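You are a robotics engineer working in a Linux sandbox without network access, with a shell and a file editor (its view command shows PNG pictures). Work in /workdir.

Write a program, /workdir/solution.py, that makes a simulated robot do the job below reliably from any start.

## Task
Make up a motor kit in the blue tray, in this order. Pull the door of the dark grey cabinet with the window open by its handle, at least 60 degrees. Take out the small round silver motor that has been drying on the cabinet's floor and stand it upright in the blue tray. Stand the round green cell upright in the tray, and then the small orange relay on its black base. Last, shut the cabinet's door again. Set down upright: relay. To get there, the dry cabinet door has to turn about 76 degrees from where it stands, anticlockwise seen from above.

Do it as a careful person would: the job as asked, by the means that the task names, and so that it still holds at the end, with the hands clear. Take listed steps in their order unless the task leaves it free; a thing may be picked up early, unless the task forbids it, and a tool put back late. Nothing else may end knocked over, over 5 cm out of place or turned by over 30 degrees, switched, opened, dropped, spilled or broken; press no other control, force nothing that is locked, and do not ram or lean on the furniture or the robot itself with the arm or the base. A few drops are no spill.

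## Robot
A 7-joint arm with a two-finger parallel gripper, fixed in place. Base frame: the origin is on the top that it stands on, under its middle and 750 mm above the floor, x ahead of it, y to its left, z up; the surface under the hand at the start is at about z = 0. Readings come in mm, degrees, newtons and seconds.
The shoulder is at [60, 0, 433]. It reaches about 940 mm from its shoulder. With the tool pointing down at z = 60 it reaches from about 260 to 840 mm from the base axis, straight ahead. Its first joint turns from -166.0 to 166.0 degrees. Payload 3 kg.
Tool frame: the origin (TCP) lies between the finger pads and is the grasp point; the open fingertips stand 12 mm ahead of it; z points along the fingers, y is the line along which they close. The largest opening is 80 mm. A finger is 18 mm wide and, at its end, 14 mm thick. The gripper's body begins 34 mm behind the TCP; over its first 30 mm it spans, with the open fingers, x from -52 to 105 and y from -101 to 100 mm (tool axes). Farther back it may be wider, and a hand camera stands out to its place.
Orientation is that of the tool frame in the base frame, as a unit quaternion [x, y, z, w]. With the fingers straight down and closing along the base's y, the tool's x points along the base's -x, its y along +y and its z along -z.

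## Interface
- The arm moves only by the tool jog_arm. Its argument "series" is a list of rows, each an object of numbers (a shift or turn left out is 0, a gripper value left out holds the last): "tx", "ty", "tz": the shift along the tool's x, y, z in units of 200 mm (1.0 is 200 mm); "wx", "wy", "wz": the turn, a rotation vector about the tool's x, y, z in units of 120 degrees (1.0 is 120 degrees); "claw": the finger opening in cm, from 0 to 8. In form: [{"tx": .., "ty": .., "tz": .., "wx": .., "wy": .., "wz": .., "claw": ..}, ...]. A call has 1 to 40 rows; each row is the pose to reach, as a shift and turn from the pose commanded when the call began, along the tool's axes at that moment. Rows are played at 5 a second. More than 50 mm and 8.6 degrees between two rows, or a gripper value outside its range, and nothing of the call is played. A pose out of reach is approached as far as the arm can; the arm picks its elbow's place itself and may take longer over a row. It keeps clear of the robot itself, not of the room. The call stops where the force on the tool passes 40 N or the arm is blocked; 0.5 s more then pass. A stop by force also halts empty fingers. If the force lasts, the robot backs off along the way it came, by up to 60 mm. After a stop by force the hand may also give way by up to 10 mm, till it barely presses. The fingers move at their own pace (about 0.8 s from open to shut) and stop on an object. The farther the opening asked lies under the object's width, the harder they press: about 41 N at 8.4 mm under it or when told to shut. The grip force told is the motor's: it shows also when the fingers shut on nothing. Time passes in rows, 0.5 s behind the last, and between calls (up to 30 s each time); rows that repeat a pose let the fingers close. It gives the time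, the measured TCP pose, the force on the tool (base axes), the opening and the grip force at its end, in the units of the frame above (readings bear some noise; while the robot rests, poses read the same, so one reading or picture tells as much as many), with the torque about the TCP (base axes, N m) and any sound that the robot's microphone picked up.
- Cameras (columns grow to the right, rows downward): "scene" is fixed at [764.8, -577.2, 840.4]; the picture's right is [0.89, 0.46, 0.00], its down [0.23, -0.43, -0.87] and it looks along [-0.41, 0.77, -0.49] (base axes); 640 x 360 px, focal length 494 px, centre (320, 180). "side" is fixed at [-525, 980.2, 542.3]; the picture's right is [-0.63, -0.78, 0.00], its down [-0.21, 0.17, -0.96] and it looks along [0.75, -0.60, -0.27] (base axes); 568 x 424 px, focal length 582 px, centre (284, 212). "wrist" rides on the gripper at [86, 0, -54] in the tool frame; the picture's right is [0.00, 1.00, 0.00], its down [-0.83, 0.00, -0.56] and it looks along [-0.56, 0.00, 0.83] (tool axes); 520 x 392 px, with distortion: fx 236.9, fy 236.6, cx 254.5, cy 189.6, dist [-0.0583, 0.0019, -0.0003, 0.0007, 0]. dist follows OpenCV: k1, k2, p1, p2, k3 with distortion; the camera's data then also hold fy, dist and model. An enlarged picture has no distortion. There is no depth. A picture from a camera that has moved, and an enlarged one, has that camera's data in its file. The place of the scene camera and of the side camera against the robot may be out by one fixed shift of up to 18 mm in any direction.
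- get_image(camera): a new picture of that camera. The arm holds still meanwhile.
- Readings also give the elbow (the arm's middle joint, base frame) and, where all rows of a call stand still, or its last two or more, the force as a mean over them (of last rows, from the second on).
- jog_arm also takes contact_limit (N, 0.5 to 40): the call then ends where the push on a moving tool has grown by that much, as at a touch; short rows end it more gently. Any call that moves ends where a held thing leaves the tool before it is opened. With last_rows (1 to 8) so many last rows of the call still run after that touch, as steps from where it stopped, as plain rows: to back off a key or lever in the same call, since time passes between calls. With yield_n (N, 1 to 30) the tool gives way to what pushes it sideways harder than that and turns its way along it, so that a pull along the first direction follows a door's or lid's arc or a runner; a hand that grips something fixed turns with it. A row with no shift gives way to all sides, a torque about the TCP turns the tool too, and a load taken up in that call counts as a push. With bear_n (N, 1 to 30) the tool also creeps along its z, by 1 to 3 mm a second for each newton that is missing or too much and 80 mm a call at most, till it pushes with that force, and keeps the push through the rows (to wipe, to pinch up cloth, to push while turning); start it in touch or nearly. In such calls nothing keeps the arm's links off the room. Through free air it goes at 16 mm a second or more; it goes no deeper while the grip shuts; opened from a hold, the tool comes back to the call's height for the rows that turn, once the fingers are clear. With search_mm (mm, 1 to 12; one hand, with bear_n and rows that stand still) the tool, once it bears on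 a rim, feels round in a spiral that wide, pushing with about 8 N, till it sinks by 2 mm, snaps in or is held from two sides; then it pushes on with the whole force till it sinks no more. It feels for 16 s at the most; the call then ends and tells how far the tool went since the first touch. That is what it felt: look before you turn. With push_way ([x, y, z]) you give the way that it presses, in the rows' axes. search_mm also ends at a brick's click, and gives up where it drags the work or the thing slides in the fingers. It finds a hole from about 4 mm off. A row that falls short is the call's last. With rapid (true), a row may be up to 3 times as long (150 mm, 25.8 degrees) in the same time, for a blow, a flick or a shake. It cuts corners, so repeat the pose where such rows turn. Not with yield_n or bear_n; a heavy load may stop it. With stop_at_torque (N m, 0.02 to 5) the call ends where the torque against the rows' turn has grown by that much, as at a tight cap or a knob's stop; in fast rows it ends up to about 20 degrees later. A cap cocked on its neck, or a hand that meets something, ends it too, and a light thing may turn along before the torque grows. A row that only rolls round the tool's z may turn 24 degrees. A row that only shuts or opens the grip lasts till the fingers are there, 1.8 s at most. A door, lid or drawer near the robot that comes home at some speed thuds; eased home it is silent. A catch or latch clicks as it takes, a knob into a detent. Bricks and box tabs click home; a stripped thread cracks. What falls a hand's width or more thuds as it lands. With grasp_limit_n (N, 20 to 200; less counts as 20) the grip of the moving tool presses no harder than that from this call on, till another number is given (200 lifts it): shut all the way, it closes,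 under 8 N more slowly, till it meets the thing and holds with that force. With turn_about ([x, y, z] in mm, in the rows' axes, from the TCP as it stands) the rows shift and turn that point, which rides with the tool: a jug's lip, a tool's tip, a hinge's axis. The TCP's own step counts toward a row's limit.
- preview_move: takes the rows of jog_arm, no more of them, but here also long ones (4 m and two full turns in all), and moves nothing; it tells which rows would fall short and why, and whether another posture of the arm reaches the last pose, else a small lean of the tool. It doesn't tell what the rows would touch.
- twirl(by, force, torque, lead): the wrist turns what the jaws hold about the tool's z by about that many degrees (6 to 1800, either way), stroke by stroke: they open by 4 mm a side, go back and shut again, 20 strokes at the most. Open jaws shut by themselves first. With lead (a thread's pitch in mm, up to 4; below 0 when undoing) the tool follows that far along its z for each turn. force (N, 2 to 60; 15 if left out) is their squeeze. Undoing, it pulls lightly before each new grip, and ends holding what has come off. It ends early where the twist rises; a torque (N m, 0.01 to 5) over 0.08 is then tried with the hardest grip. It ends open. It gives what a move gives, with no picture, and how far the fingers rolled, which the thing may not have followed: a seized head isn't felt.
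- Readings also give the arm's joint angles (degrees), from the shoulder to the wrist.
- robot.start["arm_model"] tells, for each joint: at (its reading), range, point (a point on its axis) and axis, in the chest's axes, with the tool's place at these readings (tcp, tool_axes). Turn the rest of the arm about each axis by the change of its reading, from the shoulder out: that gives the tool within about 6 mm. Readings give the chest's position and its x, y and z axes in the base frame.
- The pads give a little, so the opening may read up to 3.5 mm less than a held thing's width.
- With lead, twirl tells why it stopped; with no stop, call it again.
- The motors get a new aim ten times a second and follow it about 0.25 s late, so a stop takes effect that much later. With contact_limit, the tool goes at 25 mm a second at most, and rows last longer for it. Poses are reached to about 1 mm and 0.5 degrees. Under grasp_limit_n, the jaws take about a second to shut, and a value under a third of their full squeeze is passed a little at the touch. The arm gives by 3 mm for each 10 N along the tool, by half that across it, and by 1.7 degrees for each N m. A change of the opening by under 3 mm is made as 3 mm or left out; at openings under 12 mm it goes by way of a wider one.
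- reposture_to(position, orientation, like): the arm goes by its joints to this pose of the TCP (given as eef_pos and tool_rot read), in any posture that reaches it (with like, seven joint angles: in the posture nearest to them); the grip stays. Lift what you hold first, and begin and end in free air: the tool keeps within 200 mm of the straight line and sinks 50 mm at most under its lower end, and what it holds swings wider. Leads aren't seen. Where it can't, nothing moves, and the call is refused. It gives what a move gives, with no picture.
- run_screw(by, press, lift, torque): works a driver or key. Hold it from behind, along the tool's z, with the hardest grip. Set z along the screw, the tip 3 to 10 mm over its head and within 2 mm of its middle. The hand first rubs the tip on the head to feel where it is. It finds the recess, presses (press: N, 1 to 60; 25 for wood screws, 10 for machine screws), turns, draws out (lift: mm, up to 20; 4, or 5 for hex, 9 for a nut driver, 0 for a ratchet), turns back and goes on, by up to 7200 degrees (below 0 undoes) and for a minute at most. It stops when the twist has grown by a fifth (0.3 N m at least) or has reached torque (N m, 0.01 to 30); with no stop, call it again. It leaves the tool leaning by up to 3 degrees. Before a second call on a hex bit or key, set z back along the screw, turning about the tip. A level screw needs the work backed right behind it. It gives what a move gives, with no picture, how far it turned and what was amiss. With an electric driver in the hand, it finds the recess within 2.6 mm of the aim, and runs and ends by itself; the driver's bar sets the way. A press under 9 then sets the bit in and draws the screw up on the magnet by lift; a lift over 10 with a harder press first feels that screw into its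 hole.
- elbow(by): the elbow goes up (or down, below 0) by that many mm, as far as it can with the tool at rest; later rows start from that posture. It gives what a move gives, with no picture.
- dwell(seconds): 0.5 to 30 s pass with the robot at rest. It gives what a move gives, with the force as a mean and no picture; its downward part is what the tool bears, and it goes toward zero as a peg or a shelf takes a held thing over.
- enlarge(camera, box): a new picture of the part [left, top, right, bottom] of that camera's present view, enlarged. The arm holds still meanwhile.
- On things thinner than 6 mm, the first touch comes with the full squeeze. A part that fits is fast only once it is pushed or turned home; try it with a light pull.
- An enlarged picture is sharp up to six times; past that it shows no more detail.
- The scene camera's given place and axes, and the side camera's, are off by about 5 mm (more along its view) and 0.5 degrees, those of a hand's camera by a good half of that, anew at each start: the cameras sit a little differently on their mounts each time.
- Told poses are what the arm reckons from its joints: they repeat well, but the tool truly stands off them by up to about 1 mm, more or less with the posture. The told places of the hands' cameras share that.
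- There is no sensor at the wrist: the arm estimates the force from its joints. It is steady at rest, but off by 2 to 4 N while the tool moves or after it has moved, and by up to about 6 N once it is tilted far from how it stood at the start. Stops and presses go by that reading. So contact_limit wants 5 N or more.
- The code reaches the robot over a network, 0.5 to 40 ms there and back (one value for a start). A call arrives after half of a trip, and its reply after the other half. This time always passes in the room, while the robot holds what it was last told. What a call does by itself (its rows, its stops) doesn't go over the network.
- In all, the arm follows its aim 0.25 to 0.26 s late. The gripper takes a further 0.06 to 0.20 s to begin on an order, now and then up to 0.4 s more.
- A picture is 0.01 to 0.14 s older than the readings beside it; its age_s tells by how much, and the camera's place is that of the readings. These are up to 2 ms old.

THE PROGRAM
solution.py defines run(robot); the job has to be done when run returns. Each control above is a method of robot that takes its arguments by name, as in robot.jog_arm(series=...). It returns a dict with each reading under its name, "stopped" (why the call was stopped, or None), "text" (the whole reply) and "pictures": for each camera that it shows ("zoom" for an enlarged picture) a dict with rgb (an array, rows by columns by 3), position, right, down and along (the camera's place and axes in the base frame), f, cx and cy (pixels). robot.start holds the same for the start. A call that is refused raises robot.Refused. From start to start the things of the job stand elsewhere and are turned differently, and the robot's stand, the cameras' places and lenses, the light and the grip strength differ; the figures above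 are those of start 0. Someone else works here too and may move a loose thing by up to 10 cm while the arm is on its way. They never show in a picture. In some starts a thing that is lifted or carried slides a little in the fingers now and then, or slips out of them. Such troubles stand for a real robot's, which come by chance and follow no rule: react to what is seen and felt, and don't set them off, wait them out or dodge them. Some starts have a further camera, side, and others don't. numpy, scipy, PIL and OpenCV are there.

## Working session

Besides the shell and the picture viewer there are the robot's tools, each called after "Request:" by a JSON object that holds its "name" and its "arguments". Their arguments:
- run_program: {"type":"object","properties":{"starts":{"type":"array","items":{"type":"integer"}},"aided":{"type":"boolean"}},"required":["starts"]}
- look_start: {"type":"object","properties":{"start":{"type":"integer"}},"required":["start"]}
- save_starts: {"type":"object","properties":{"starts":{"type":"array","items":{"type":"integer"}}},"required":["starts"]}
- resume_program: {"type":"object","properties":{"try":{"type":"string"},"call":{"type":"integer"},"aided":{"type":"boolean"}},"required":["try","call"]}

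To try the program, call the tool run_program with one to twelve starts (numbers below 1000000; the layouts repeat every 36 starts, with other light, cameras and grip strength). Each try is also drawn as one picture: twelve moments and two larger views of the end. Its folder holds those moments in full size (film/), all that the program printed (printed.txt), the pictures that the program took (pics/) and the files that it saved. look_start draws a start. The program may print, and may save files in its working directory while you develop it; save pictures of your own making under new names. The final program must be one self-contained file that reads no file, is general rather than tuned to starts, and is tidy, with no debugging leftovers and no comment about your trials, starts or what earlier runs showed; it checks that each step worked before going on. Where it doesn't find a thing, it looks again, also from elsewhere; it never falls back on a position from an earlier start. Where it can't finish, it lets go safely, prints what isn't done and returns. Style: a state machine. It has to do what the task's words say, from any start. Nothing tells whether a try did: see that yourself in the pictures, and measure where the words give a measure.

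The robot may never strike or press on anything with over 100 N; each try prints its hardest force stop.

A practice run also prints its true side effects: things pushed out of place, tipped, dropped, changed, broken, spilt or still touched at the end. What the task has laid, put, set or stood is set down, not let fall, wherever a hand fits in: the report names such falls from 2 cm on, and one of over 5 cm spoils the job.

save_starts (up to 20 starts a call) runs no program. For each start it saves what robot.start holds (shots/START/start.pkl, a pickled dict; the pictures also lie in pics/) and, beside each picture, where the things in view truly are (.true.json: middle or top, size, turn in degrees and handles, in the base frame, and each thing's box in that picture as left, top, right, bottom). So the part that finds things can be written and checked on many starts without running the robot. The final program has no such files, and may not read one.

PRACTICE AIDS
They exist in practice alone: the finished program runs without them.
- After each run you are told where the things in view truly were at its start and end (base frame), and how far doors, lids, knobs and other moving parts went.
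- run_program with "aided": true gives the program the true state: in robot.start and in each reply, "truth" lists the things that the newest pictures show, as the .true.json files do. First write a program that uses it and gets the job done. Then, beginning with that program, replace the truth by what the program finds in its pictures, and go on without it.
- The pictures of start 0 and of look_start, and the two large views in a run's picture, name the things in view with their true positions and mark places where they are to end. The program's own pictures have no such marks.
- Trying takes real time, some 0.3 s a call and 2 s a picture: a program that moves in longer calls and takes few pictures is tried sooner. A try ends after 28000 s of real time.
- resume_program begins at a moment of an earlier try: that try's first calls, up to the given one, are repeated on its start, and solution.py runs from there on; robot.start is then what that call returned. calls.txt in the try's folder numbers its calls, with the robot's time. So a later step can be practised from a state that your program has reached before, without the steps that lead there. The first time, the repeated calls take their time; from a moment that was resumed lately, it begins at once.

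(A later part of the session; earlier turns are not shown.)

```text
truly, parts that move: dry cabinet door turns from 0 (shut) to 92 (open) degrees: 0 at the start, 0 to 87.8 on the way, 0 at the end; dry cabinet power switch turns from -7 (shut) to 7 (open) degrees: -7 at the start, -7 to -7 on the way, -7 at the end; test jig clamp lid turns from 0 (shut) to 100 (open) degrees: -0 at the start, -0 to -0 on the way, -0 at the end; hot air station heat knob turns from 0 (shut) to 120 (open) degrees: 0 at the start, 0 to 0 on the way, 0 at the end; hot air station power switch turns from -7 (shut) to 7 (open) degrees: -7 at the start, -7 to -7 on the way, -7 at the end; soldering station heat knob turns from 0 (shut) to 120 (open) degrees: 0 at the start, 0 to 0 on the way, 0 at the end; soldering station power switch turns from -7 (shut) to 7 (open) degrees: -7 at the start, -7 to -7 on the way, -7 at the end; power supply voltage knob turns from 0 (shut) to 180 (open) degrees: 0 at the start, 0 to 0 on the way, 0 at the end
uch as was asked; the commanded pose now lies on the row's line, as far along as the tool got"] 
   truth open relay [467.0, 67.0, 16.0] yaw 115.0 tilt 0 [3.0, 29.0]
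CONTACT at [-0.1  0.3 -0.2]
92 jog_ 184.8 [466.9  67.3  20.3] [ 17.  42.   2. 139.  48.  -2.  36.] F [-0.6, -0.7, 1.0] w 30.4 0.0   
93 jog_ 186.7 [467.2  67.1  86.1] [ 27.  30.  -9. 146.  43.   7.  41.] F [-0.5, 1.0, 0.0] w 30.4 0.1   
STATE CHECK_KIT relay
95 repo 188.7 [450.5  64.4 153.2] [ 26.  15. -14. 150.  10.  25.  -6.] F [-2.4, -0.1, -1.8] w 30.4 0.1   dq 0.3
VIEW close cost 0.7
STATE SHUT_DOOR relay
97 jog_ 189.6 [450.6  64.4 153. ] [ 26.  15. -14. 150.  10.  25.  -6.] F [-2.5, -0.2, -1.9] w 30.4 0.0   
98 repo 192.3 [510.9  -7.6 311.1] [ 16.  -3. -18. 139.   5.  51. -38.] F [-2.5, 0.5, 0.2] w 30.4 0.0   dq 4.8
99 repo 193.7 [ 472.2 -113.2  493.7] [ -4. -20. -12. 129.   2.  77. -71.] F [-1.3, 0.7, 0.2] w 30.4 0.1   dq 0.4
100 repo 195.4 [ 413.7 -197.8  464.1] [ -22.  -16.  -13.  129.   12.   83. -113.] F [-0.1, 0.5, 0.5] w 30.4 0.0   dq 0.3
101 repo 197.1 [ 347.9 -260.8  447. ] [ -40.  -12.  -14.  130.   22.   90. -154.] F [-2.3, 0.1, 0.0] w 30.4 0.0   dq 1.9
102 repo 198.1 [ 338.9 -277.4  326.6] [ -39.    0.  -14.  134.   18.   78. -158.] F [-0.3, 0.1, 0.5] w 30.4 0.2   dq 6.5
SWING (35, 40, 8) cost 9.4
104 jog_ 200.7 [ 335.4 -251.2  290. ] [ -38.    0.  -13.  140.   19.   71. -159.] F [-2.1, -1.5, 1.7] w 30.4 0.0   
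105 jog_ 202.0 [ 335.7 -251.3  289.9] [ -38.    0.  -13.  140.   19.   71. -158.] F [-2.1, -1.2, 1.7] w 10.2 37.0   
106 jog_ 204.1 [ 343.1 -149.   289.9] [ -38.  -15.   -3.  158.   34.   60. -143.] F [3.1, -3.2, 1.0] w 10.2 37.2   
107 jog_ 206.2 [380.8 -53.9 289.9] [ -27.  -24.    6.  168.   57.   46. -126.] F [5.6, -5.0, 0.0] w 9.9 36.6   
108 jog_ 208.3 [445.1  25.6 289.7] [ -15.  -17.   20.  164.   85.   26. -114.] F [3.4, -8.6, 3.4] w 9.9 36.7   
109 jog_ 210.4 [530.2  81.3 289.6] [ -10.    0.   28.  146.  104.    4. -109.] F [1.0, -5.9, 7.8] w 9.9 37.5   
110 jog_ 212.5 [628.3 109.4 289.3] [   3.   20.   20.  119.  117.  -15. -110.] F [-0.1, -6.1, 4.2] w 9.9 37.1  ['heard: click'] 
111 jog_ 214.6 [628.2 109.4 289.3] [   3.   20.   19.  119.  117.  -15. -110.] F [0.3, -0.3, -0.5] w 32.0 0.1   
112 jog_ 216.1 [608.1 109.3 326.2] [ -14.   16.   37.  120.  127.  -20. -123.] F [0.8, -0.9, 1.3] w 32.0 0.1   
STATE STAND_CLEAR relay
114 repo 217.9 [479.8 -23.  267.8] [  -7.   -1.   17.  151.  109.   -5. -100.] F [0.6, 0.8, 0.5] w 32.0 0.1   dq 5.3
VIEW cabinet cost 1.0

start 63: the program crashed; ended at 132 s after 77 calls; force stops 0; side effects: none; picture: runs/008_start63/film.png
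truly, at the start (base frame, mm): dry cabinet door middle [621.0, -42.0, 250.0], turned to 0.0 degrees (shut 0.0, open 92.0); damp motor middle [660.0, 0.0, 125.0], turned 180.0 degrees; blue board tray top [484.0, 63.0, 3.0], turned -5.0 degrees; cell with a tab middle [331.0, -33.0, 25.0], turned -168.0 degrees; open relay middle [348.0, 120.0, 13.0], turned 22.0 degrees
truly, at the end (base frame, mm): dry cabinet door middle [444.0, -178.0, 250.0], turned to 75.8 degrees (shut 0.0, open 92.0); damp motor middle [507.0, 61.0, 28.0], turned -130.0 degrees; blue board tray top [484.0, 63.0, 3.0], turned -5.0 degrees; cell with a tab middle [481.0, 33.0, 28.0], turned 30.0 degrees; open relay middle [254.0, 98.0, 13.0], turned 22.0 degrees; blue board tray middle [484.0, 63.0, 15.0], turned -5.0 degrees; dry cabinet power switch middle [623.0, 95.0, 45.0], turned to -7.0 degrees (shut -7.0, open 7.0); salvage board middle [380.0, -160.0, 7.0], turned 180.0 degrees; power resistor middle [275.0, -160.0, 5.0], turned 176.0 degrees; amplifier board middle [490.0, -160.0, 7.0], turned 180.0 degrees; washed board middle [380.0, -260.0, 1.0], turned 180.0 degrees; sleeved cell pack middle [500.0, -260.0, 10.0], turned 180.0 degrees
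truly, parts that move: dry cabinet door turns from 0 (shut) to 92 (open) degrees: 0 at the start, 0 to 75.8 on the way, 75.8 at the end; dry cabinet power switch turns from -7 (shut) to 7 (open) degrees: -7 at the start, -7 to -7 on the way, -7 at the end; hot air station heat knob turns from 0 (shut) to 120 (open) degrees: 0 at the start, 0 to 0 on the way, 0 at the end; hot air station power switch turns from -7 (shut) to 7 (open) degrees: -7 at the start, -7 to -7 on the way, -7 at the end; test jig clamp lid turns from 0 (shut) to 100 (open) degrees: -0 at the start, -0 to -0 on the way, -0 at the end; soldering station heat knob turns from 0 (shut) to 120 (open) degrees: 0 at the start, 0 to 0 on the way, 0 at the end; soldering station power switch turns from -7 (shut) to 7 (open) degrees: -7 at the start, -7 to -7 on the way, -7 at the end
9 [429.7 -40.5 115. ] [  1.  23.   6. 150.  83.  -1. -32.] F [1.8, 1.1, -1.1] w 26.0 34.2   dq 0.7
   truth cell with a tab [430.0, -40.0, 109.0] yaw -86.0 tilt 7 [83.0, 136.0]
63 repo 110.2 [481.3  33.2 105.8] [ 15.  25.  -7. 148.  21.   8. -81.] F [3.1, 0.2, 1.7] w 26.0 33.8   dq 2.4
   truth cell with a tab [481.0, 33.0, 100.0] yaw 30.0 tilt 0 [75.0, 125.0]
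PLACE [ -0. -30.   3.] cost 9.2
65 jog_ 112.0 [481.8  33.1  55.7] [ 10.  35.  -1. 144.  22.   1. -83.] F [0.4, 1.3, 0.3] w 26.0 34.0   
   truth cell with a tab [481.0, 33.0, 50.0] yaw 30.0 tilt 0 [25.0, 75.0]
66 jog_ 116.1 [481.5  33.1  33.9] [  8.  39.   1. 142.  22.  -2. -83.] F [1.5, 0.5, 1.4] w 26.0 34.3 stopped in row 18: the force on the tool changed by as much as was asked; the commanded pose now lies on the row's line, as far along as the tool got ["stopped in row 18: the force on the tool changed by as much as was asked; the commanded pose now lies on the row's line, as far along as the tool got"] 
   truth cell with a tab [481.0, 33.0, 28.0] yaw 30.0 tilt 0 [3.0, 53.0]
CONTACT at [ 0.1 -0.  -0.1]
68 jog_ 117.4 [481.4  32.9  33.7] [  9.  39.   0. 142.  22.  -1. -83.] F [-0.1, 0.7, 0.3] w 40.0 0.0   
69 jog_ 119.3 [480.7  33.4  99.4] [ 13.  26.  -4. 147.  20.   6. -81.] F [2.1, -0.9, -0.6] w 40.0 0.1   
STATE LOCATE relay
71 repo 122.3 [365.2 126.  142.6] [ 24.  14.  -2. 151.   3.  38.   0.] F [5.7, -1.3, -1.6] w 40.0 0.1   dq 0.4
VIEW close cost 2.9
STATE PICK relay
73 jog_ 125.8 [365.3 125.9 142.5] [ 24.  14.  -2. 151.   3.  38.   0.] F [5.6, -1.3, -1.5] w 40.0 0.1   
74 repo 127.1 [358.8 124.3  86.3] [ 34.  24.  -6. 158.  21.  10. -15.] F [2.6, 1.0, 0.9] w 40.0 0.0   dq 1.0
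PICK relay -10 17.5 24.0 cost 6.2
76 jog_ 130.6 [348.3 120.2  18. ] [ 26.  39.   2. 153.  23.  -2. -17.] F [1.2, 0.8, 1.4] w 40.0 0.0   
   truth open relay [254.0, 98.0, 13.0] yaw 22.0 tilt 0 [0.0, 26.0]
77 jog_ 131.9 [348.3 120.   18. ] [ 26.  39.   2. 153.  23.  -2. -17.] F [2.1, 0.7, 0.6] w 0.0 26.2   
SETBACK missed
Traceback (most recent call last):
  File "solution.py", line 950, in run
    try: j.run()
         ~~~~~^^
  File "solution.py", line 734, in run
    state = getattr(self, state.name.lower())()
  File "solution.py", line 783, in pick
    raise Setback("missed")
<run_path>.Setback: missed

start 64: the program crashed; ended at 70 s after 39 calls; force stops 0; side effects: damp motor is still touched; picture: runs/008_start64/film.png
truly, at the start (base frame, mm): dry cabinet door middle [539.0, 480.0, 250.0], turned to 0.0 degrees (shut 0.0, open 92.0); damp motor middle [537.0, 538.0, 125.0], turned -135.0 degrees; blue board tray top [430.0, 482.0, 3.0], turned -52.0 degrees; cell with a tab middle [242.0, 126.0, 25.0], turned 130.0 degrees; open relay middle [368.0, 273.0, 13.0], turned -98.0 degrees
truly, at the end (base frame, mm): dry cabinet door middle [511.0, 259.0, 250.0], turned to 76.1 degrees (shut 0.0, open 92.0); damp motor middle [483.0, 423.0, 112.0], turned -146.0 degrees; blue board tray top [430.0, 482.0, 3.0], turned -52.0 degrees; cell with a tab middle [242.0, 126.0, 25.0], turned 130.0 degrees; open relay middle [368.0, 273.0, 13.0], turned -98.0 degrees; blue board tray middle [430.0, 482.0, 15.0], turned -52.0 degrees; amplifier board middle [530.0, 304.0, 7.0], turned -135.0 degrees; dry cabinet power switch middle [444.0, 579.0, 45.0], turned to -7.0 degrees (shut -7.0, open 7.0); salvage board middle [453.0,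 226.0, 7.0], turned -135.0 degrees; dry cabinet middle [647.0, 583.0, 200.0], turned -45.0 degrees; sleeved cell pack middle [608.0, 241.0, 10.0], turned -135.0 degrees; washed board middle [523.0, 156.0, 1.0], turned -135.0 degrees; power resistor middle [378.0, 152.0, 5.0], turned -139.0 degrees; circuit board middle [619.0, 654.0, 285.0], turned -45.0 degrees; wire spool middle [725.0, 548.0, 307.0], turned -45.0 degrees; brass wool pot middle [820.0, 439.0, 17.0], turned -135.0 degrees
truly, parts that move: dry cabinet door turns from 0 (shut) to 92 (open) degrees: 0 at the start, 0 to 76.1 on the way, 76.1 at the end; dry cabinet power switch turns from -7 (shut) to 7 (open) degrees: -7 at the start, -7 to -7 on the way, -7 at the end; test jig clamp lid turns from 0 (shut) to 100 (open) degrees: -0 at the start, -0 to -0 on the way, -0 at the end; hot air station heat knob turns from 0 (shut) to 120 (open) degrees: 0 at the start, 0 to 0 on the way, 0 at the end; hot air station power switch turns from -7 (shut) to 7 (open) degrees: -7 at the start, -7 to -7 on the way, -7 at the end; soldering station power switch turns from -7 (shut) to 7 (open) degrees: -7 at the start, -7 to -7 on the way, -7 at the end
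6.  28.  -8. 120.  12.  11.  -7.] F [-0.2, 0.6, 0.0] w 32.0 0.1   dq 1.4
VIEW shelf cost 1.7
STATE PICK motor
29 jog_ 57.5 [504.  471.6 231.6] [ 56.  28.  -8. 121.  12.  11.  -8.] F [-0.4, 0.7, 0.0] w 51.0 0.1   
30 repo 58.7 [516.9 509.4 185. ] [ 42.  39.   7. 115.   7.  -3. -16.] F [-0.6, 1.2, 1.0] w 51.0 0.0   dq 0.9
PICK motor 30 24 24.0 cost 5.8
32 jog_ 62.2 [536.9 537.9 123.2] [ 44.  51.   6. 103.   7.  -4. -16.] F [-0.8, 1.6, 0.6] w 51.0 0.1   
33 jog_ 63.5 [537.  538.  123.3] [ 44.  51.   6. 103.   7.  -4. -16.] F [-0.7, 1.6, 0.7] w 27.3 41.5   
35 jog_ 64.9 [536.5 537.9 136.1] [ 44.  49.   6. 104.   7.  -3. -16.] F [-1.7, 1.2, 0.3] w 27.3 40.7   
   truth damp motor [536.0, 538.0, 137.0] yaw -134.0 tilt 0 [113.0, 162.0]
36 jog_ 67.2 [478.1 478.1 136.9] [ 40.  41.  10. 123.   6. -14. -16.] F [-1.3, 1.0, 0.1] w 27.3 41.1   
   truth damp motor [478.0, 478.0, 138.0] yaw -134.0 tilt 0 [113.0, 163.0]
STATE PLACE motor
38 repo 69.9 [483.2 422.7 110.6] [ 62.  43.  -7. 119.  64.  -7. -52.] F [0.1, 1.2, -1.6] w 27.3 40.2   dq 3.8
   truth damp motor [483.0, 423.0, 112.0] yaw -146.0 tilt 9 [85.0, 139.0]
Traceback (most recent call last):
  File "solution.py", line 950, in run
    try: j.run()
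         ~~~~~^^
  File "solution.py", line 734, in run
    state = getattr(self, state.name.lower())()
  File "solution.py", line 793, in place
    option = arm.begin(arm.rank(*tray_placings(room, hold)), self.travel_setting())
  File "solution.py", line 671, in begin
    self._travel(way)
    ~~~~~~~~~~~~^^^^^
  File "solution.py", line 681, in _travel
    self._note(self.robot.reposture_to(position=place[0].tolist(), like=q.tolist(),
               ~~~~~~~~~~~~~~~~~~~~~~~^^^^^^^^^^^^^^^^^^^^^^^^^^^^^^^^^^^^^^^^^^^^^
  File "solution.py", line 933, in f
    s.n+=1; r=getattr(s.r,k)(**a)
              ~~~~~~~~~~~~~~^^^^^
Refused: it found no way there; nothing moved

start 67: the program crashed; ended at 128 s after 68 calls; force stops 0; side effects: tab cell tipped; tab cell was dropped, not set down; picture: runs/008_start67/film.png
truly, at the start (base frame, mm): dry cabinet door middle [445.0, -504.0, 250.0], turned to 0.0 degrees (shut 0.0, open 92.0); damp motor middle [502.0, -502.0, 125.0], turned 135.0 degrees; blue board tray top [356.0, -382.0, 3.0], turned 42.0 degrees; cell with a tab middle [38.0, -247.0, 25.0], turned 19.0 degrees; open relay middle [491.0, -349.0, 13.0], turned 94.0 degrees
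truly, at the end (base frame, mm): dry cabinet door middle [224.0, -476.0, 250.0], turned to 75.9 degrees (shut 0.0, open 92.0); damp motor middle [390.0, -351.0, 28.0], turned 33.0 degrees; blue board tray top [356.0, -382.0, 3.0], turned 42.0 degrees; cell with a tab middle [-115.0, -387.0, 13.0], turned -54.0 degrees; open relay middle [491.0, -349.0, 13.0], turned 94.0 degrees; test jig clamp lid middle [-24.0, -306.0, 55.0], turned to -0.0 degrees (shut 0.0, open 100.0); test jig middle [-28.0, -311.0, 20.0], turned 135.0 degrees; power supply voltage knob middle [-147.0, -388.0, 52.0], turned to 0.0 degrees (shut 0.0, open 180.0); power supply power switch middle [-103.0, -439.0, 40.0], turned to -7.0 degrees (shut -7.0, open 7.0); jig return lead middle [-143.0, -263.0, 12.0]; jig lead middle [-142.0, -279.0, 6.0]; loose block battery middle [-156.0, -212.0, 24.0], turned 135.0 degrees; power resistor middle [117.0, -343.0, 5.0], turned 131.0 degrees; lamp module middle [-57.0, -156.0, 4.0], turned 135.0 degrees; power supply middle [-209.0, -456.0, 65.0], turned 135.0 degrees; stub cell middle [-198.0, -170.0, 25.0], turned 135.0 degrees
truly, parts that move: dry cabinet door turns from 0 (shut) to 92 (open) degrees: 0 at the start, 0 to 75.9 on the way, 75.9 at the end; dry cabinet power switch turns from -7 (shut) to 7 (open) degrees: -7 at the start, -7 to -7 on the way, -7 at the end; test jig clamp lid turns from 0 (shut) to 100 (open) degrees: -0 at the start, -0 to -0 on the way, -0 at the end; hot air station heat knob turns from 0 (shut) to 120 (open) degrees: 0 at the start, 0 to 0 on the way, 0 at the end; soldering station heat knob turns from 0 (shut) to 120 (open) degrees: 0 at the start, 0 to 0 on the way, 0 at the end; soldering station power switch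 turns from -7 (shut) to 7 (open) degrees: -7 at the start, -7 to -7 on the way, -7 at the end; hot air station power switch turns from -7 (shut) to 7 (open) degrees: -7 at the start, -7 to -7 on the way, -7 at the end; power supply power switch turns from -7 (shut) to 7 (open) degrees: -7 at the start, -7 to -7 on the way, -7 at the end
] w 50.4 0.1   dq 2.0
PICK cell -10 31 24.0 cost 10.8
60 jog_ 116.3 [  38.4 -247.5   30.5] [-114.   36.   10.  151. -148.   19.   -7.] F [0.8, -0.5, 1.7] w 50.4 0.0   
61 jog_ 118.0 [  38.4 -247.5   30.5] [-114.   36.   10.  151. -148.   19.   -6.] F [0.6, -0.4, 1.5] w 25.1 42.6   
   truth cell with a tab [38.0, -248.0, 25.0] yaw 19.0 tilt 0 [0.0, 50.0]
63 jog_ 119.4 [  37.1 -246.8   43.8] [-114.   34.    9.  153. -148.   18.   -7.] F [-2.2, 1.0, 1.2] w 25.1 42.5   
   truth cell with a tab [37.0, -247.0, 38.0] yaw 19.0 tilt 0 [13.0, 63.0]
64 jog_ 121.1 [  41.6 -242.6  102.8] [-110.   20.    6.  159. -142.   10.  -12.] F [-1.9, -0.1, -0.2] w 25.1 43.3   
   truth cell with a tab [41.0, -243.0, 97.0] yaw 19.0 tilt 0 [72.0, 122.0]
STATE PLACE cell
66 repo 126.3 [  33.9 -227.9  118.1] [-110.   15.    3.  162. -138.    8.  -20.] F [-0.8, 0.8, 0.4] w 25.1 42.7   dq 1.3
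   truth cell with a tab [34.0, -228.0, 112.0] yaw 21.0 tilt 1 [87.0, 138.0]
67 repo 127.3 [ -30.6 -311.1  155. ] [-108.    9.   -4.  158. -122.   11.  -20.] F [-0.7, 0.4, 1.2] w 25.7 0.1   dq 0.4
   truth cell with a tab [-35.0, -325.0, 101.0] yaw 2.0 tilt 24 [71.0, 131.0]
68 repo 128.0 [ -31.  -311.   154.6] [-109.    9.   -4.  158. -123.   11.  -20.] F [-0.2, 0.2, 1.0] w 0.0 33.0 the held thing left the tool; the commanded pose is now the measured one ['heard: thud', 'stopped: the held thing left the tool; the commanded pose is now the measured one'] dq 49.8
   truth cell with a tab [-114.0, -387.0, 13.0] yaw -54.0 tilt 90 [-1.0, 27.0]
SETBACK the arm was stopped on its way (the held thing left the tool; the commanded pose is now the measured one)
Traceback (most recent call last):
  File "solution.py", line 950, in run
    try: j.run()
         ~~~~~^^
  File "solution.py", line 734, in run
    state = getattr(self, state.name.lower())()
  File "solution.py", line 793, in place
    option = arm.begin(arm.rank(*tray_placings(room, hold)), self.travel_setting())
  File "solution.py", line 671, in begin
    self._travel(way)
    ~~~~~~~~~~~~^^^^^
  File "solution.py", line 684, in _travel
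    raise Setback(f"the arm was stopped on its way ({self.stopped})")
<run_path>.Setback: the arm was stopped on its way (the held thing left the tool; the commanded pose is now the measured one)

start 45: the program ran to its end; ended at 205 s after 116 calls; force stops 0; side effects: none; picture: runs/008_start45/film.png
truly, at the start (base frame, mm): dry cabinet door middle [575.0, 515.0, 250.0], turned to 0.0 degrees (shut 0.0, open 92.0); damp motor middle [573.0, 573.0, 125.0], turned -135.0 degrees; blue board tray top [377.0, 494.0, 3.0], turned -35.0 degrees; cell with a tab middle [329.0, 142.0, 25.0], turned -25.0 degrees; open relay middle [264.0, 245.0, 13.0], turned -6.0 degrees; hot air wand middle [689.0, 53.0, 225.0], turned -135.0 degrees; hot air wand lead middle [658.0, -2.0, 119.0]; test jig clamp lid middle [377.0, 47.0, 55.0], turned to -0.0 degrees (shut 0.0, open 100.0); hot air station heat knob middle [640.0, 105.0, 60.0], turned to 0.0 degrees (shut 0.0, open 120.0); black meter probe middle [411.0, -225.0, 170.0], turned -134.0 degrees; power supply power switch middle [509.0, -33.0, 40.0], turned to -7.0 degrees (shut -7.0, open 7.0); power supply voltage knob middle [458.0, -77.0, 52.0], turned to 0.0 degrees (shut 0.0, open 180.0); test jig middle [382.0, 42.0, 20.0], turned -135.0 degrees; power resistor middle [413.0, 187.0, 5.0], turned -139.0 degrees; power supply middle [527.0, -138.0, 65.0], turned -135.0 degrees; hot air station middle [725.0, 60.0, 100.0], turned -135.0 degrees
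truly, at the end (base frame, mm): dry cabinet door middle [575.0, 515.0, 250.0], turned to 0.0 degrees (shut 0.0, open 92.0); damp motor middle [403.0, 480.0, 28.0], turned -46.0 degrees; blue board tray top [384.0, 492.0, 3.0], turned -37.0 degrees; cell with a tab middle [366.0, 469.0, 28.0], turned 48.0 degrees; open relay middle [262.0, 245.0, 13.0], turned -7.0 degrees; blue board tray middle [384.0, 492.0, 15.0], turned -37.0 degrees; amplifier board middle [566.0, 339.0, 7.0], turned -135.0 degrees; salvage board middle [488.0, 262.0, 7.0], turned -135.0 degrees; dry cabinet power switch middle [480.0, 614.0, 45.0], turned to -7.0 degrees (shut -7.0, open 7.0); power resistor middle [413.0, 187.0, 5.0], turned -139.0 degrees; sleeved cell pack middle [643.0, 276.0, 10.0], turned -135.0 degrees; washed board middle [559.0, 191.0, 1.0], turned -135.0 degrees; dry cabinet middle [682.0, 619.0, 200.0], turned -45.0 degrees; wire spool middle [760.0, 583.0, 307.0], turned -45.0 degrees; test jig clamp lid middle [377.0, 47.0, 55.0], turned to -0.0 degrees (shut 0.0, open 100.0); hot air station heat knob middle [640.0, 105.0, 60.0], turned to 0.0 degrees (shut 0.0, open 120.0)
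truly, parts that move: dry cabinet door turns from 0 (shut) to 92 (open) degrees: 0 at the start, 0 to 75.9 on the way, 0 at the end; test jig clamp lid turns from 0 (shut) to 100 (open) degrees: -0 at the start, -0 to -0 on the way, -0 at the end; hot air station heat knob turns from 0 (shut) to 120 (open) degrees: 0 at the start, 0 to 0 on the way, 0 at the end; power supply power switch turns from -7 (shut) to 7 (open) degrees: -7 at the start, -7 to -7 on the way, -7 at the end; power supply voltage knob turns from 0 (shut) to 180 (open) degrees: 0 at the start, 0 to 0 on the way, 0 at the end; hot air station power switch turns from -7 (shut) to 7 (open) degrees: -7 at the start, -7 to -7 on the way, -7 at the end; dry cabinet power switch turns from -7 (shut) to 7 (open) degrees: -7 at the start, -7 to -7 on the way, -7 at the end; soldering station heat knob turns from 0 (shut) to 120 (open) degrees: 0 at the start, 0 to 0 on the way, 0 at the end
  
   truth damp motor [403.0, 480.0, 28.0] yaw -46.0 tilt 0 [3.0, 52.0]
   truth cell with a tab [366.0, 469.0, 28.0] yaw 48.0 tilt 0 [3.0, 53.0]
   truth blue board tray [384.0, 492.0, 15.0] yaw -37.0 tilt 0 [0.0, 30.0]
93 jog_ 169.1 [374.9 531.6  83.5] [  54.   46.    5.  108.   -8.   27. -185.] F [0.9, 0.0, -0.4] w 30.1 0.0   
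STATE CHECK_KIT relay
95 repo 172.3 [374.7 506.4 117.8] [ 55.  39.   3. 111.  -4.  34. -90.] F [0.1, 1.3, 0.8] w 30.1 0.1   dq 2.0
96 repo 175.2 [367.3 480.9 152.7] [ 59.  33.  -2. 115.   3.  41.   3.] F [0.7, 0.0, 0.8] w 30.1 0.0   dq 0.6
VIEW close cost 1.5
STATE SHUT_DOOR relay
98 jog_ 176.1 [367.2 480.9 152.7] [ 59.  33.  -2. 115.   3.  41.   3.] F [0.7, 0.0, 0.8] w 32.9 0.0   
99 repo 178.5 [475.9 432.6 343.1] [ 55.  15. -10. 113.   7.  53. -27.] F [1.3, 0.2, 1.1] w 32.9 0.0   dq 0.9
100 repo 179.9 [523.8 328.3 525.1] [ 46.  -4. -13. 111.  12.  65. -56.] F [-1.3, -0.6, 0.8] w 32.9 0.1   dq 7.7
101 repo 182.5 [526.8 136.8 344.5] [  42.    4.  -36.  128.   37.   68. -136.] F [-0.9, 0.1, 2.0] w 32.9 0.0   dq 2.3
102 repo 183.4 [456.5 156.6 302.4] [  40.    6.  -34.  134.   42.   75. -147.] F [-2.9, 0.8, 2.5] w 32.9 0.1   dq 0.4
SWING (45, 20, 8) cost 5.1
104 jog_ 186.0 [437.9 180.9 269.4] [  42.    8.  -31.  138.   46.   70. -149.] F [-1.7, 0.7, 3.1] w 32.9 0.1   
105 jog_ 187.3 [437.5 180.6 269.4] [  42.    8.  -31.  138.   46.   70. -149.] F [-3.8, -0.5, 3.4] w 9.9 39.9   
106 jog_ 189.4 [392.4 257.2 269.4] [  48.   -0.  -24.  149.   63.   52. -139.] F [-5.2, -1.5, 0.5] w 9.9 39.8   
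107 jog_ 191.5 [369.5 344.4 269.1] [  56.    0.  -14.  149.   88.   36. -134.] F [-4.1, -0.5, 1.5] w 9.9 39.9   
108 jog_ 193.6 [370.2 433.8 269.2] [  62.    9.   -7.  138.  112.   22. -133.] F [-5.7, -0.2, 1.7] w 9.9 39.8   
109 jog_ 195.7 [394.3 518.9 269.4] [  68.   22.   -6.  118.  130.    7. -132.] F [-3.5, 1.8, 1.8] w 9.9 39.6   
110 jog_ 197.8 [438.1 592.8 269. ] [  70.   38.   -6.   93.  133.   -9. -122.] F [-9.4, -6.1, 3.1] w 9.9 40.1  ['heard: click'] 
111 jog_ 200.0 [438.  592.8 269. ] [  70.   38.   -6.   93.  133.   -9. -122.] F [-2.2, 0.8, 2.8] w 31.9 0.0   
112 jog_ 201.5 [422.5 572.8 303.1] [  73.   30.   -8.  100.  133.   -8. -122.] F [-2.0, 2.4, 1.8] w 31.9 0.1   
STATE STAND_CLEAR relay
114 repo 203.3 [456.7 478.2 300.7] [ 73.  21. -13. 121.  93.  -5. -82.] F [-2.2, 1.2, -1.3] w 31.9 0.1   dq 2.2
115 repo 205.0 [426.2 393.6 267.5] [ 78.  12. -22. 142.  51.  -2. -39.] F [-1.1, 0.1, 0.6] w 31.9 0.1   dq 1.7
VIEW cabinet cost 1.6

start 54: the program crashed; ended at 143 s after 82 calls; force stops 0; side effects: open relay was dropped, not set down; open relay was let fall 7 cm into its place; picture: runs/008_start54/film.png
truly, at the start (base frame, mm): dry cabinet door middle [504.0, 445.0, 250.0], turned to 0.0 degrees (shut 0.0, open 92.0); damp motor middle [502.0, 502.0, 125.0], turned -135.0 degrees; blue board tray top [312.0, 401.0, 3.0], turned -65.0 degrees; cell with a tab middle [411.0, 467.0, 25.0], turned -22.0 degrees; open relay middle [364.0, 223.0, 13.0], turned -26.0 degrees; wire spool middle [689.0, 513.0, 307.0], turned -45.0 degrees; hot air wand middle [619.0, -18.0, 225.0], turned -135.0 degrees; circuit board middle [583.0, 619.0, 285.0], turned -45.0 degrees; amplifier board middle [495.0, 269.0, 7.0], turned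 -135.0 degrees; salvage board middle [417.0, 191.0, 7.0], turned -135.0 degrees; soldering iron middle [802.0, 164.0, 223.0], turned -135.0 degrees; sleeved cell pack middle [573.0, 205.0, 10.0], turned -135.0 degrees; washed board middle [488.0, 120.0, 1.0], turned -135.0 degrees; hot air station heat knob middle [569.0, 34.0, 60.0], turned to 0.0 degrees (shut 0.0, open 120.0); blue board tray middle [312.0, 401.0, 15.0], turned -65.0 degrees; power resistor middle [342.0, 117.0, 5.0], turned -139.0 degrees
truly, at the end (base frame, mm): dry cabinet door middle [490.0, 203.0, 250.0], turned to 83.7 degrees (shut 0.0, open 92.0); damp motor middle [292.0, 443.0, 28.0], turned 105.0 degrees; blue board tray top [312.0, 401.0, 3.0], turned -65.0 degrees; cell with a tab middle [330.0, 435.0, 28.0], turned 105.0 degrees; open relay middle [328.0, 306.0, 13.0], turned 7.0 degrees; salvage board middle [417.0, 191.0, 7.0], turned -135.0 degrees; blue board tray middle [312.0, 401.0, 15.0], turned -65.0 degrees; amplifier board middle [495.0, 269.0, 7.0], turned -135.0 degrees; power resistor middle [342.0, 117.0, 5.0], turned -139.0 degrees; washed board middle [488.0, 120.0, 1.0], turned -135.0 degrees; sleeved cell pack middle [573.0, 205.0, 10.0], turned -135.0 degrees; dry cabinet power switch middle [409.0, 543.0, 45.0], turned to -7.0 degrees (shut -7.0, open 7.0); test jig clamp lid middle [306.0, -23.0, 55.0], turned to -0.0 degrees (shut 0.0, open 100.0); test jig middle [311.0, -28.0, 20.0], turned -135.0 degrees; hot air station heat knob middle [569.0, 34.0, 60.0], turned to 0.0 degrees (shut 0.0, open 120.0); hot air station power switch middle [629.0, 88.0, 40.0], turned to -7.0 degrees (shut -7.0, open 7.0)
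truly, parts that move: dry cabinet door turns from 0 (shut) to 92 (open) degrees: 0 at the start, 0 to 83.8 on the way, 83.7 at the end; hot air station heat knob turns from 0 (shut) to 120 (open) degrees: 0 at the start, 0 to 0 on the way, 0 at the end; hot air station power switch turns from -7 (shut) to 7 (open) degrees: -7 at the start, -7 to -7 on the way, -7 at the end; dry cabinet power switch turns from -7 (shut) to 7 (open) degrees: -7 at the start, -7 to -7 on the way, -7 at the end; test jig clamp lid turns from 0 (shut) to 100 (open) degrees: -0 at the start, -0 to -0 on the way, -0 at the end; soldering station heat knob turns from 0 (shut) to 120 (open) degrees: 0 at the start, 0 to 0 on the way, 0 at the end; soldering station power switch turns from -7 (shut) to 7 (open) degrees: -7 at the start, -7 to -7 on the way, -7 at the end
.5] w 39.8 0.0   dq 1.8
70 repo 126.8 [363.4 241.6 142.6] [ 47.  18.  -4. 145. -28.  37. -23.] F [1.8, -0.3, -0.8] w 39.8 0.0   dq 1.4
VIEW close cost 4.8
STATE PICK relay
72 jog_ 129.4 [363.2 241.3 142.4] [ 47.  18.  -4. 145. -28.  37. -23.] F [1.9, -0.1, -0.6] w 39.8 0.0   
73 repo 131.4 [348.9 257.7 111.2] [ 43.  22.  -1. 150.  -2.  17.  24.] F [-1.1, -2.5, 0.0] w 39.8 0.0   dq 1.9
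74 repo 132.8 [364.3 222.6  87.3] [ 38.  26.   1. 154.  14.  -1.  51.] F [-0.9, -2.0, -0.5] w 39.8 0.1   dq 3.0
PICK relay 0 17.5 24.0 cost 4.9
76 jog_ 136.3 [363.9 223.1  17.9] [ 36.  41.   3. 148.  14. -10.  51.] F [-0.9, -0.6, 0.3] w 39.8 0.0   
77 jog_ 137.7 [363.9 223.2  18. ] [ 36.  41.   3. 148.  14. -10.  51.] F [-0.9, -0.7, 0.5] w 14.7 41.1   
79 jog_ 138.8 [364.  223.   29.1] [ 36.  39.   3. 149.  14.  -8.  51.] F [-0.7, -2.8, -3.7] w 14.7 41.2   
   truth open relay [364.0, 223.0, 24.0] yaw -26.0 tilt 1 [11.0, 37.0]
80 jog_ 140.8 [363.9 223.6  89.9] [ 40.  26.  -0. 154.  14.   0.  51.] F [-1.1, -3.7, -0.4] w 14.7 41.1   
   truth open relay [364.0, 223.0, 85.0] yaw -26.0 tilt 1 [72.0, 98.0]
STATE PLACE relay
82 repo 142.9 [356.  286.   95.1] [ 44.  26.   1. 150.   6.   4.  27.] F [-0.2, -1.8, -1.0] w 0.0 32.1 the held thing left the tool; the commanded pose is now the measured one ['stopped: the held thing left the tool; the commanded pose is now the measured one'] dq 34.9
   truth damp motor [292.0, 443.0, 28.0] yaw 105.0 tilt 0 [3.0, 52.0]
   truth open relay [328.0, 306.0, 13.0] yaw 7.0 tilt 0 [0.0, 26.0]
SETBACK the arm was stopped on its way (the held thing left the tool; the commanded pose is now the measured one)
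Traceback (most recent call last):
  File "solution.py", line 950, in run
    try: j.run()
         ~~~~~^^
  File "solution.py", line 734, in run
    state = getattr(self, state.name.lower())()
  File "solution.py", line 793, in place
    option = arm.begin(arm.rank(*tray_placings(room, hold)), self.travel_setting())
  File "solution.py", line 671, in begin
    self._travel(way)
    ~~~~~~~~~~~~^^^^^
  File "solution.py", line 684, in _travel
    raise Setback(f"the arm was stopped on its way ({self.stopped})")
<run_path>.Setback: the arm was stopped on its way (the held thing left the tool; the commanded pose is now the measured one)
```

```bash
cd /workdir && ls src dev runs && wc -l src/* dev/*
```

```text
dev:
a.png
aided1.py
b.png
build_truth.sh
dbg.py
dbg2.py
doorstudy.py
exp.py
fake.py
jig.py
kin.py
lib0.py
mk1.py
mont.py
ov.py
sheet.py
spy.py
truth_eyes.py
util.py

runs:
003_start0
004_start22
005_start0
006_start1
007_start30
008_start36
008_start38
008_start40
008_start45
008_start51
008_start52
008_start54
008_start59
008_start60
008_start63
008_start64
008_start67

src:
00_head.py
10_arm.py
20_world.py
30_plan.py
35_moves.py
40_robot.py
60_job.py
     15 src/00_head.py
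    133 src/10_arm.py
    155 src/20_world.py
    191 src/30_plan.py
    114 src/35_moves.py
     78 src/40_robot.py
    224 src/60_job.py
  12134 dev/a.png
     86 dev/aided1.py
   7574 dev/b.png
      1 dev/build_truth.sh
     13 dev/dbg.py
     13 dev/dbg2.py
     31 dev/doorstudy.py
     16 dev/exp.py
     36 dev/fake.py
     23 dev/jig.py
     38 dev/kin.py
     40 dev/lib0.py
      5 dev/mk1.py
     10 dev/mont.py
     20 dev/ov.py
     18 dev/sheet.py
     35 dev/spy.py
     10 dev/truth_eyes.py
     46 dev/util.py
  21059 total
```

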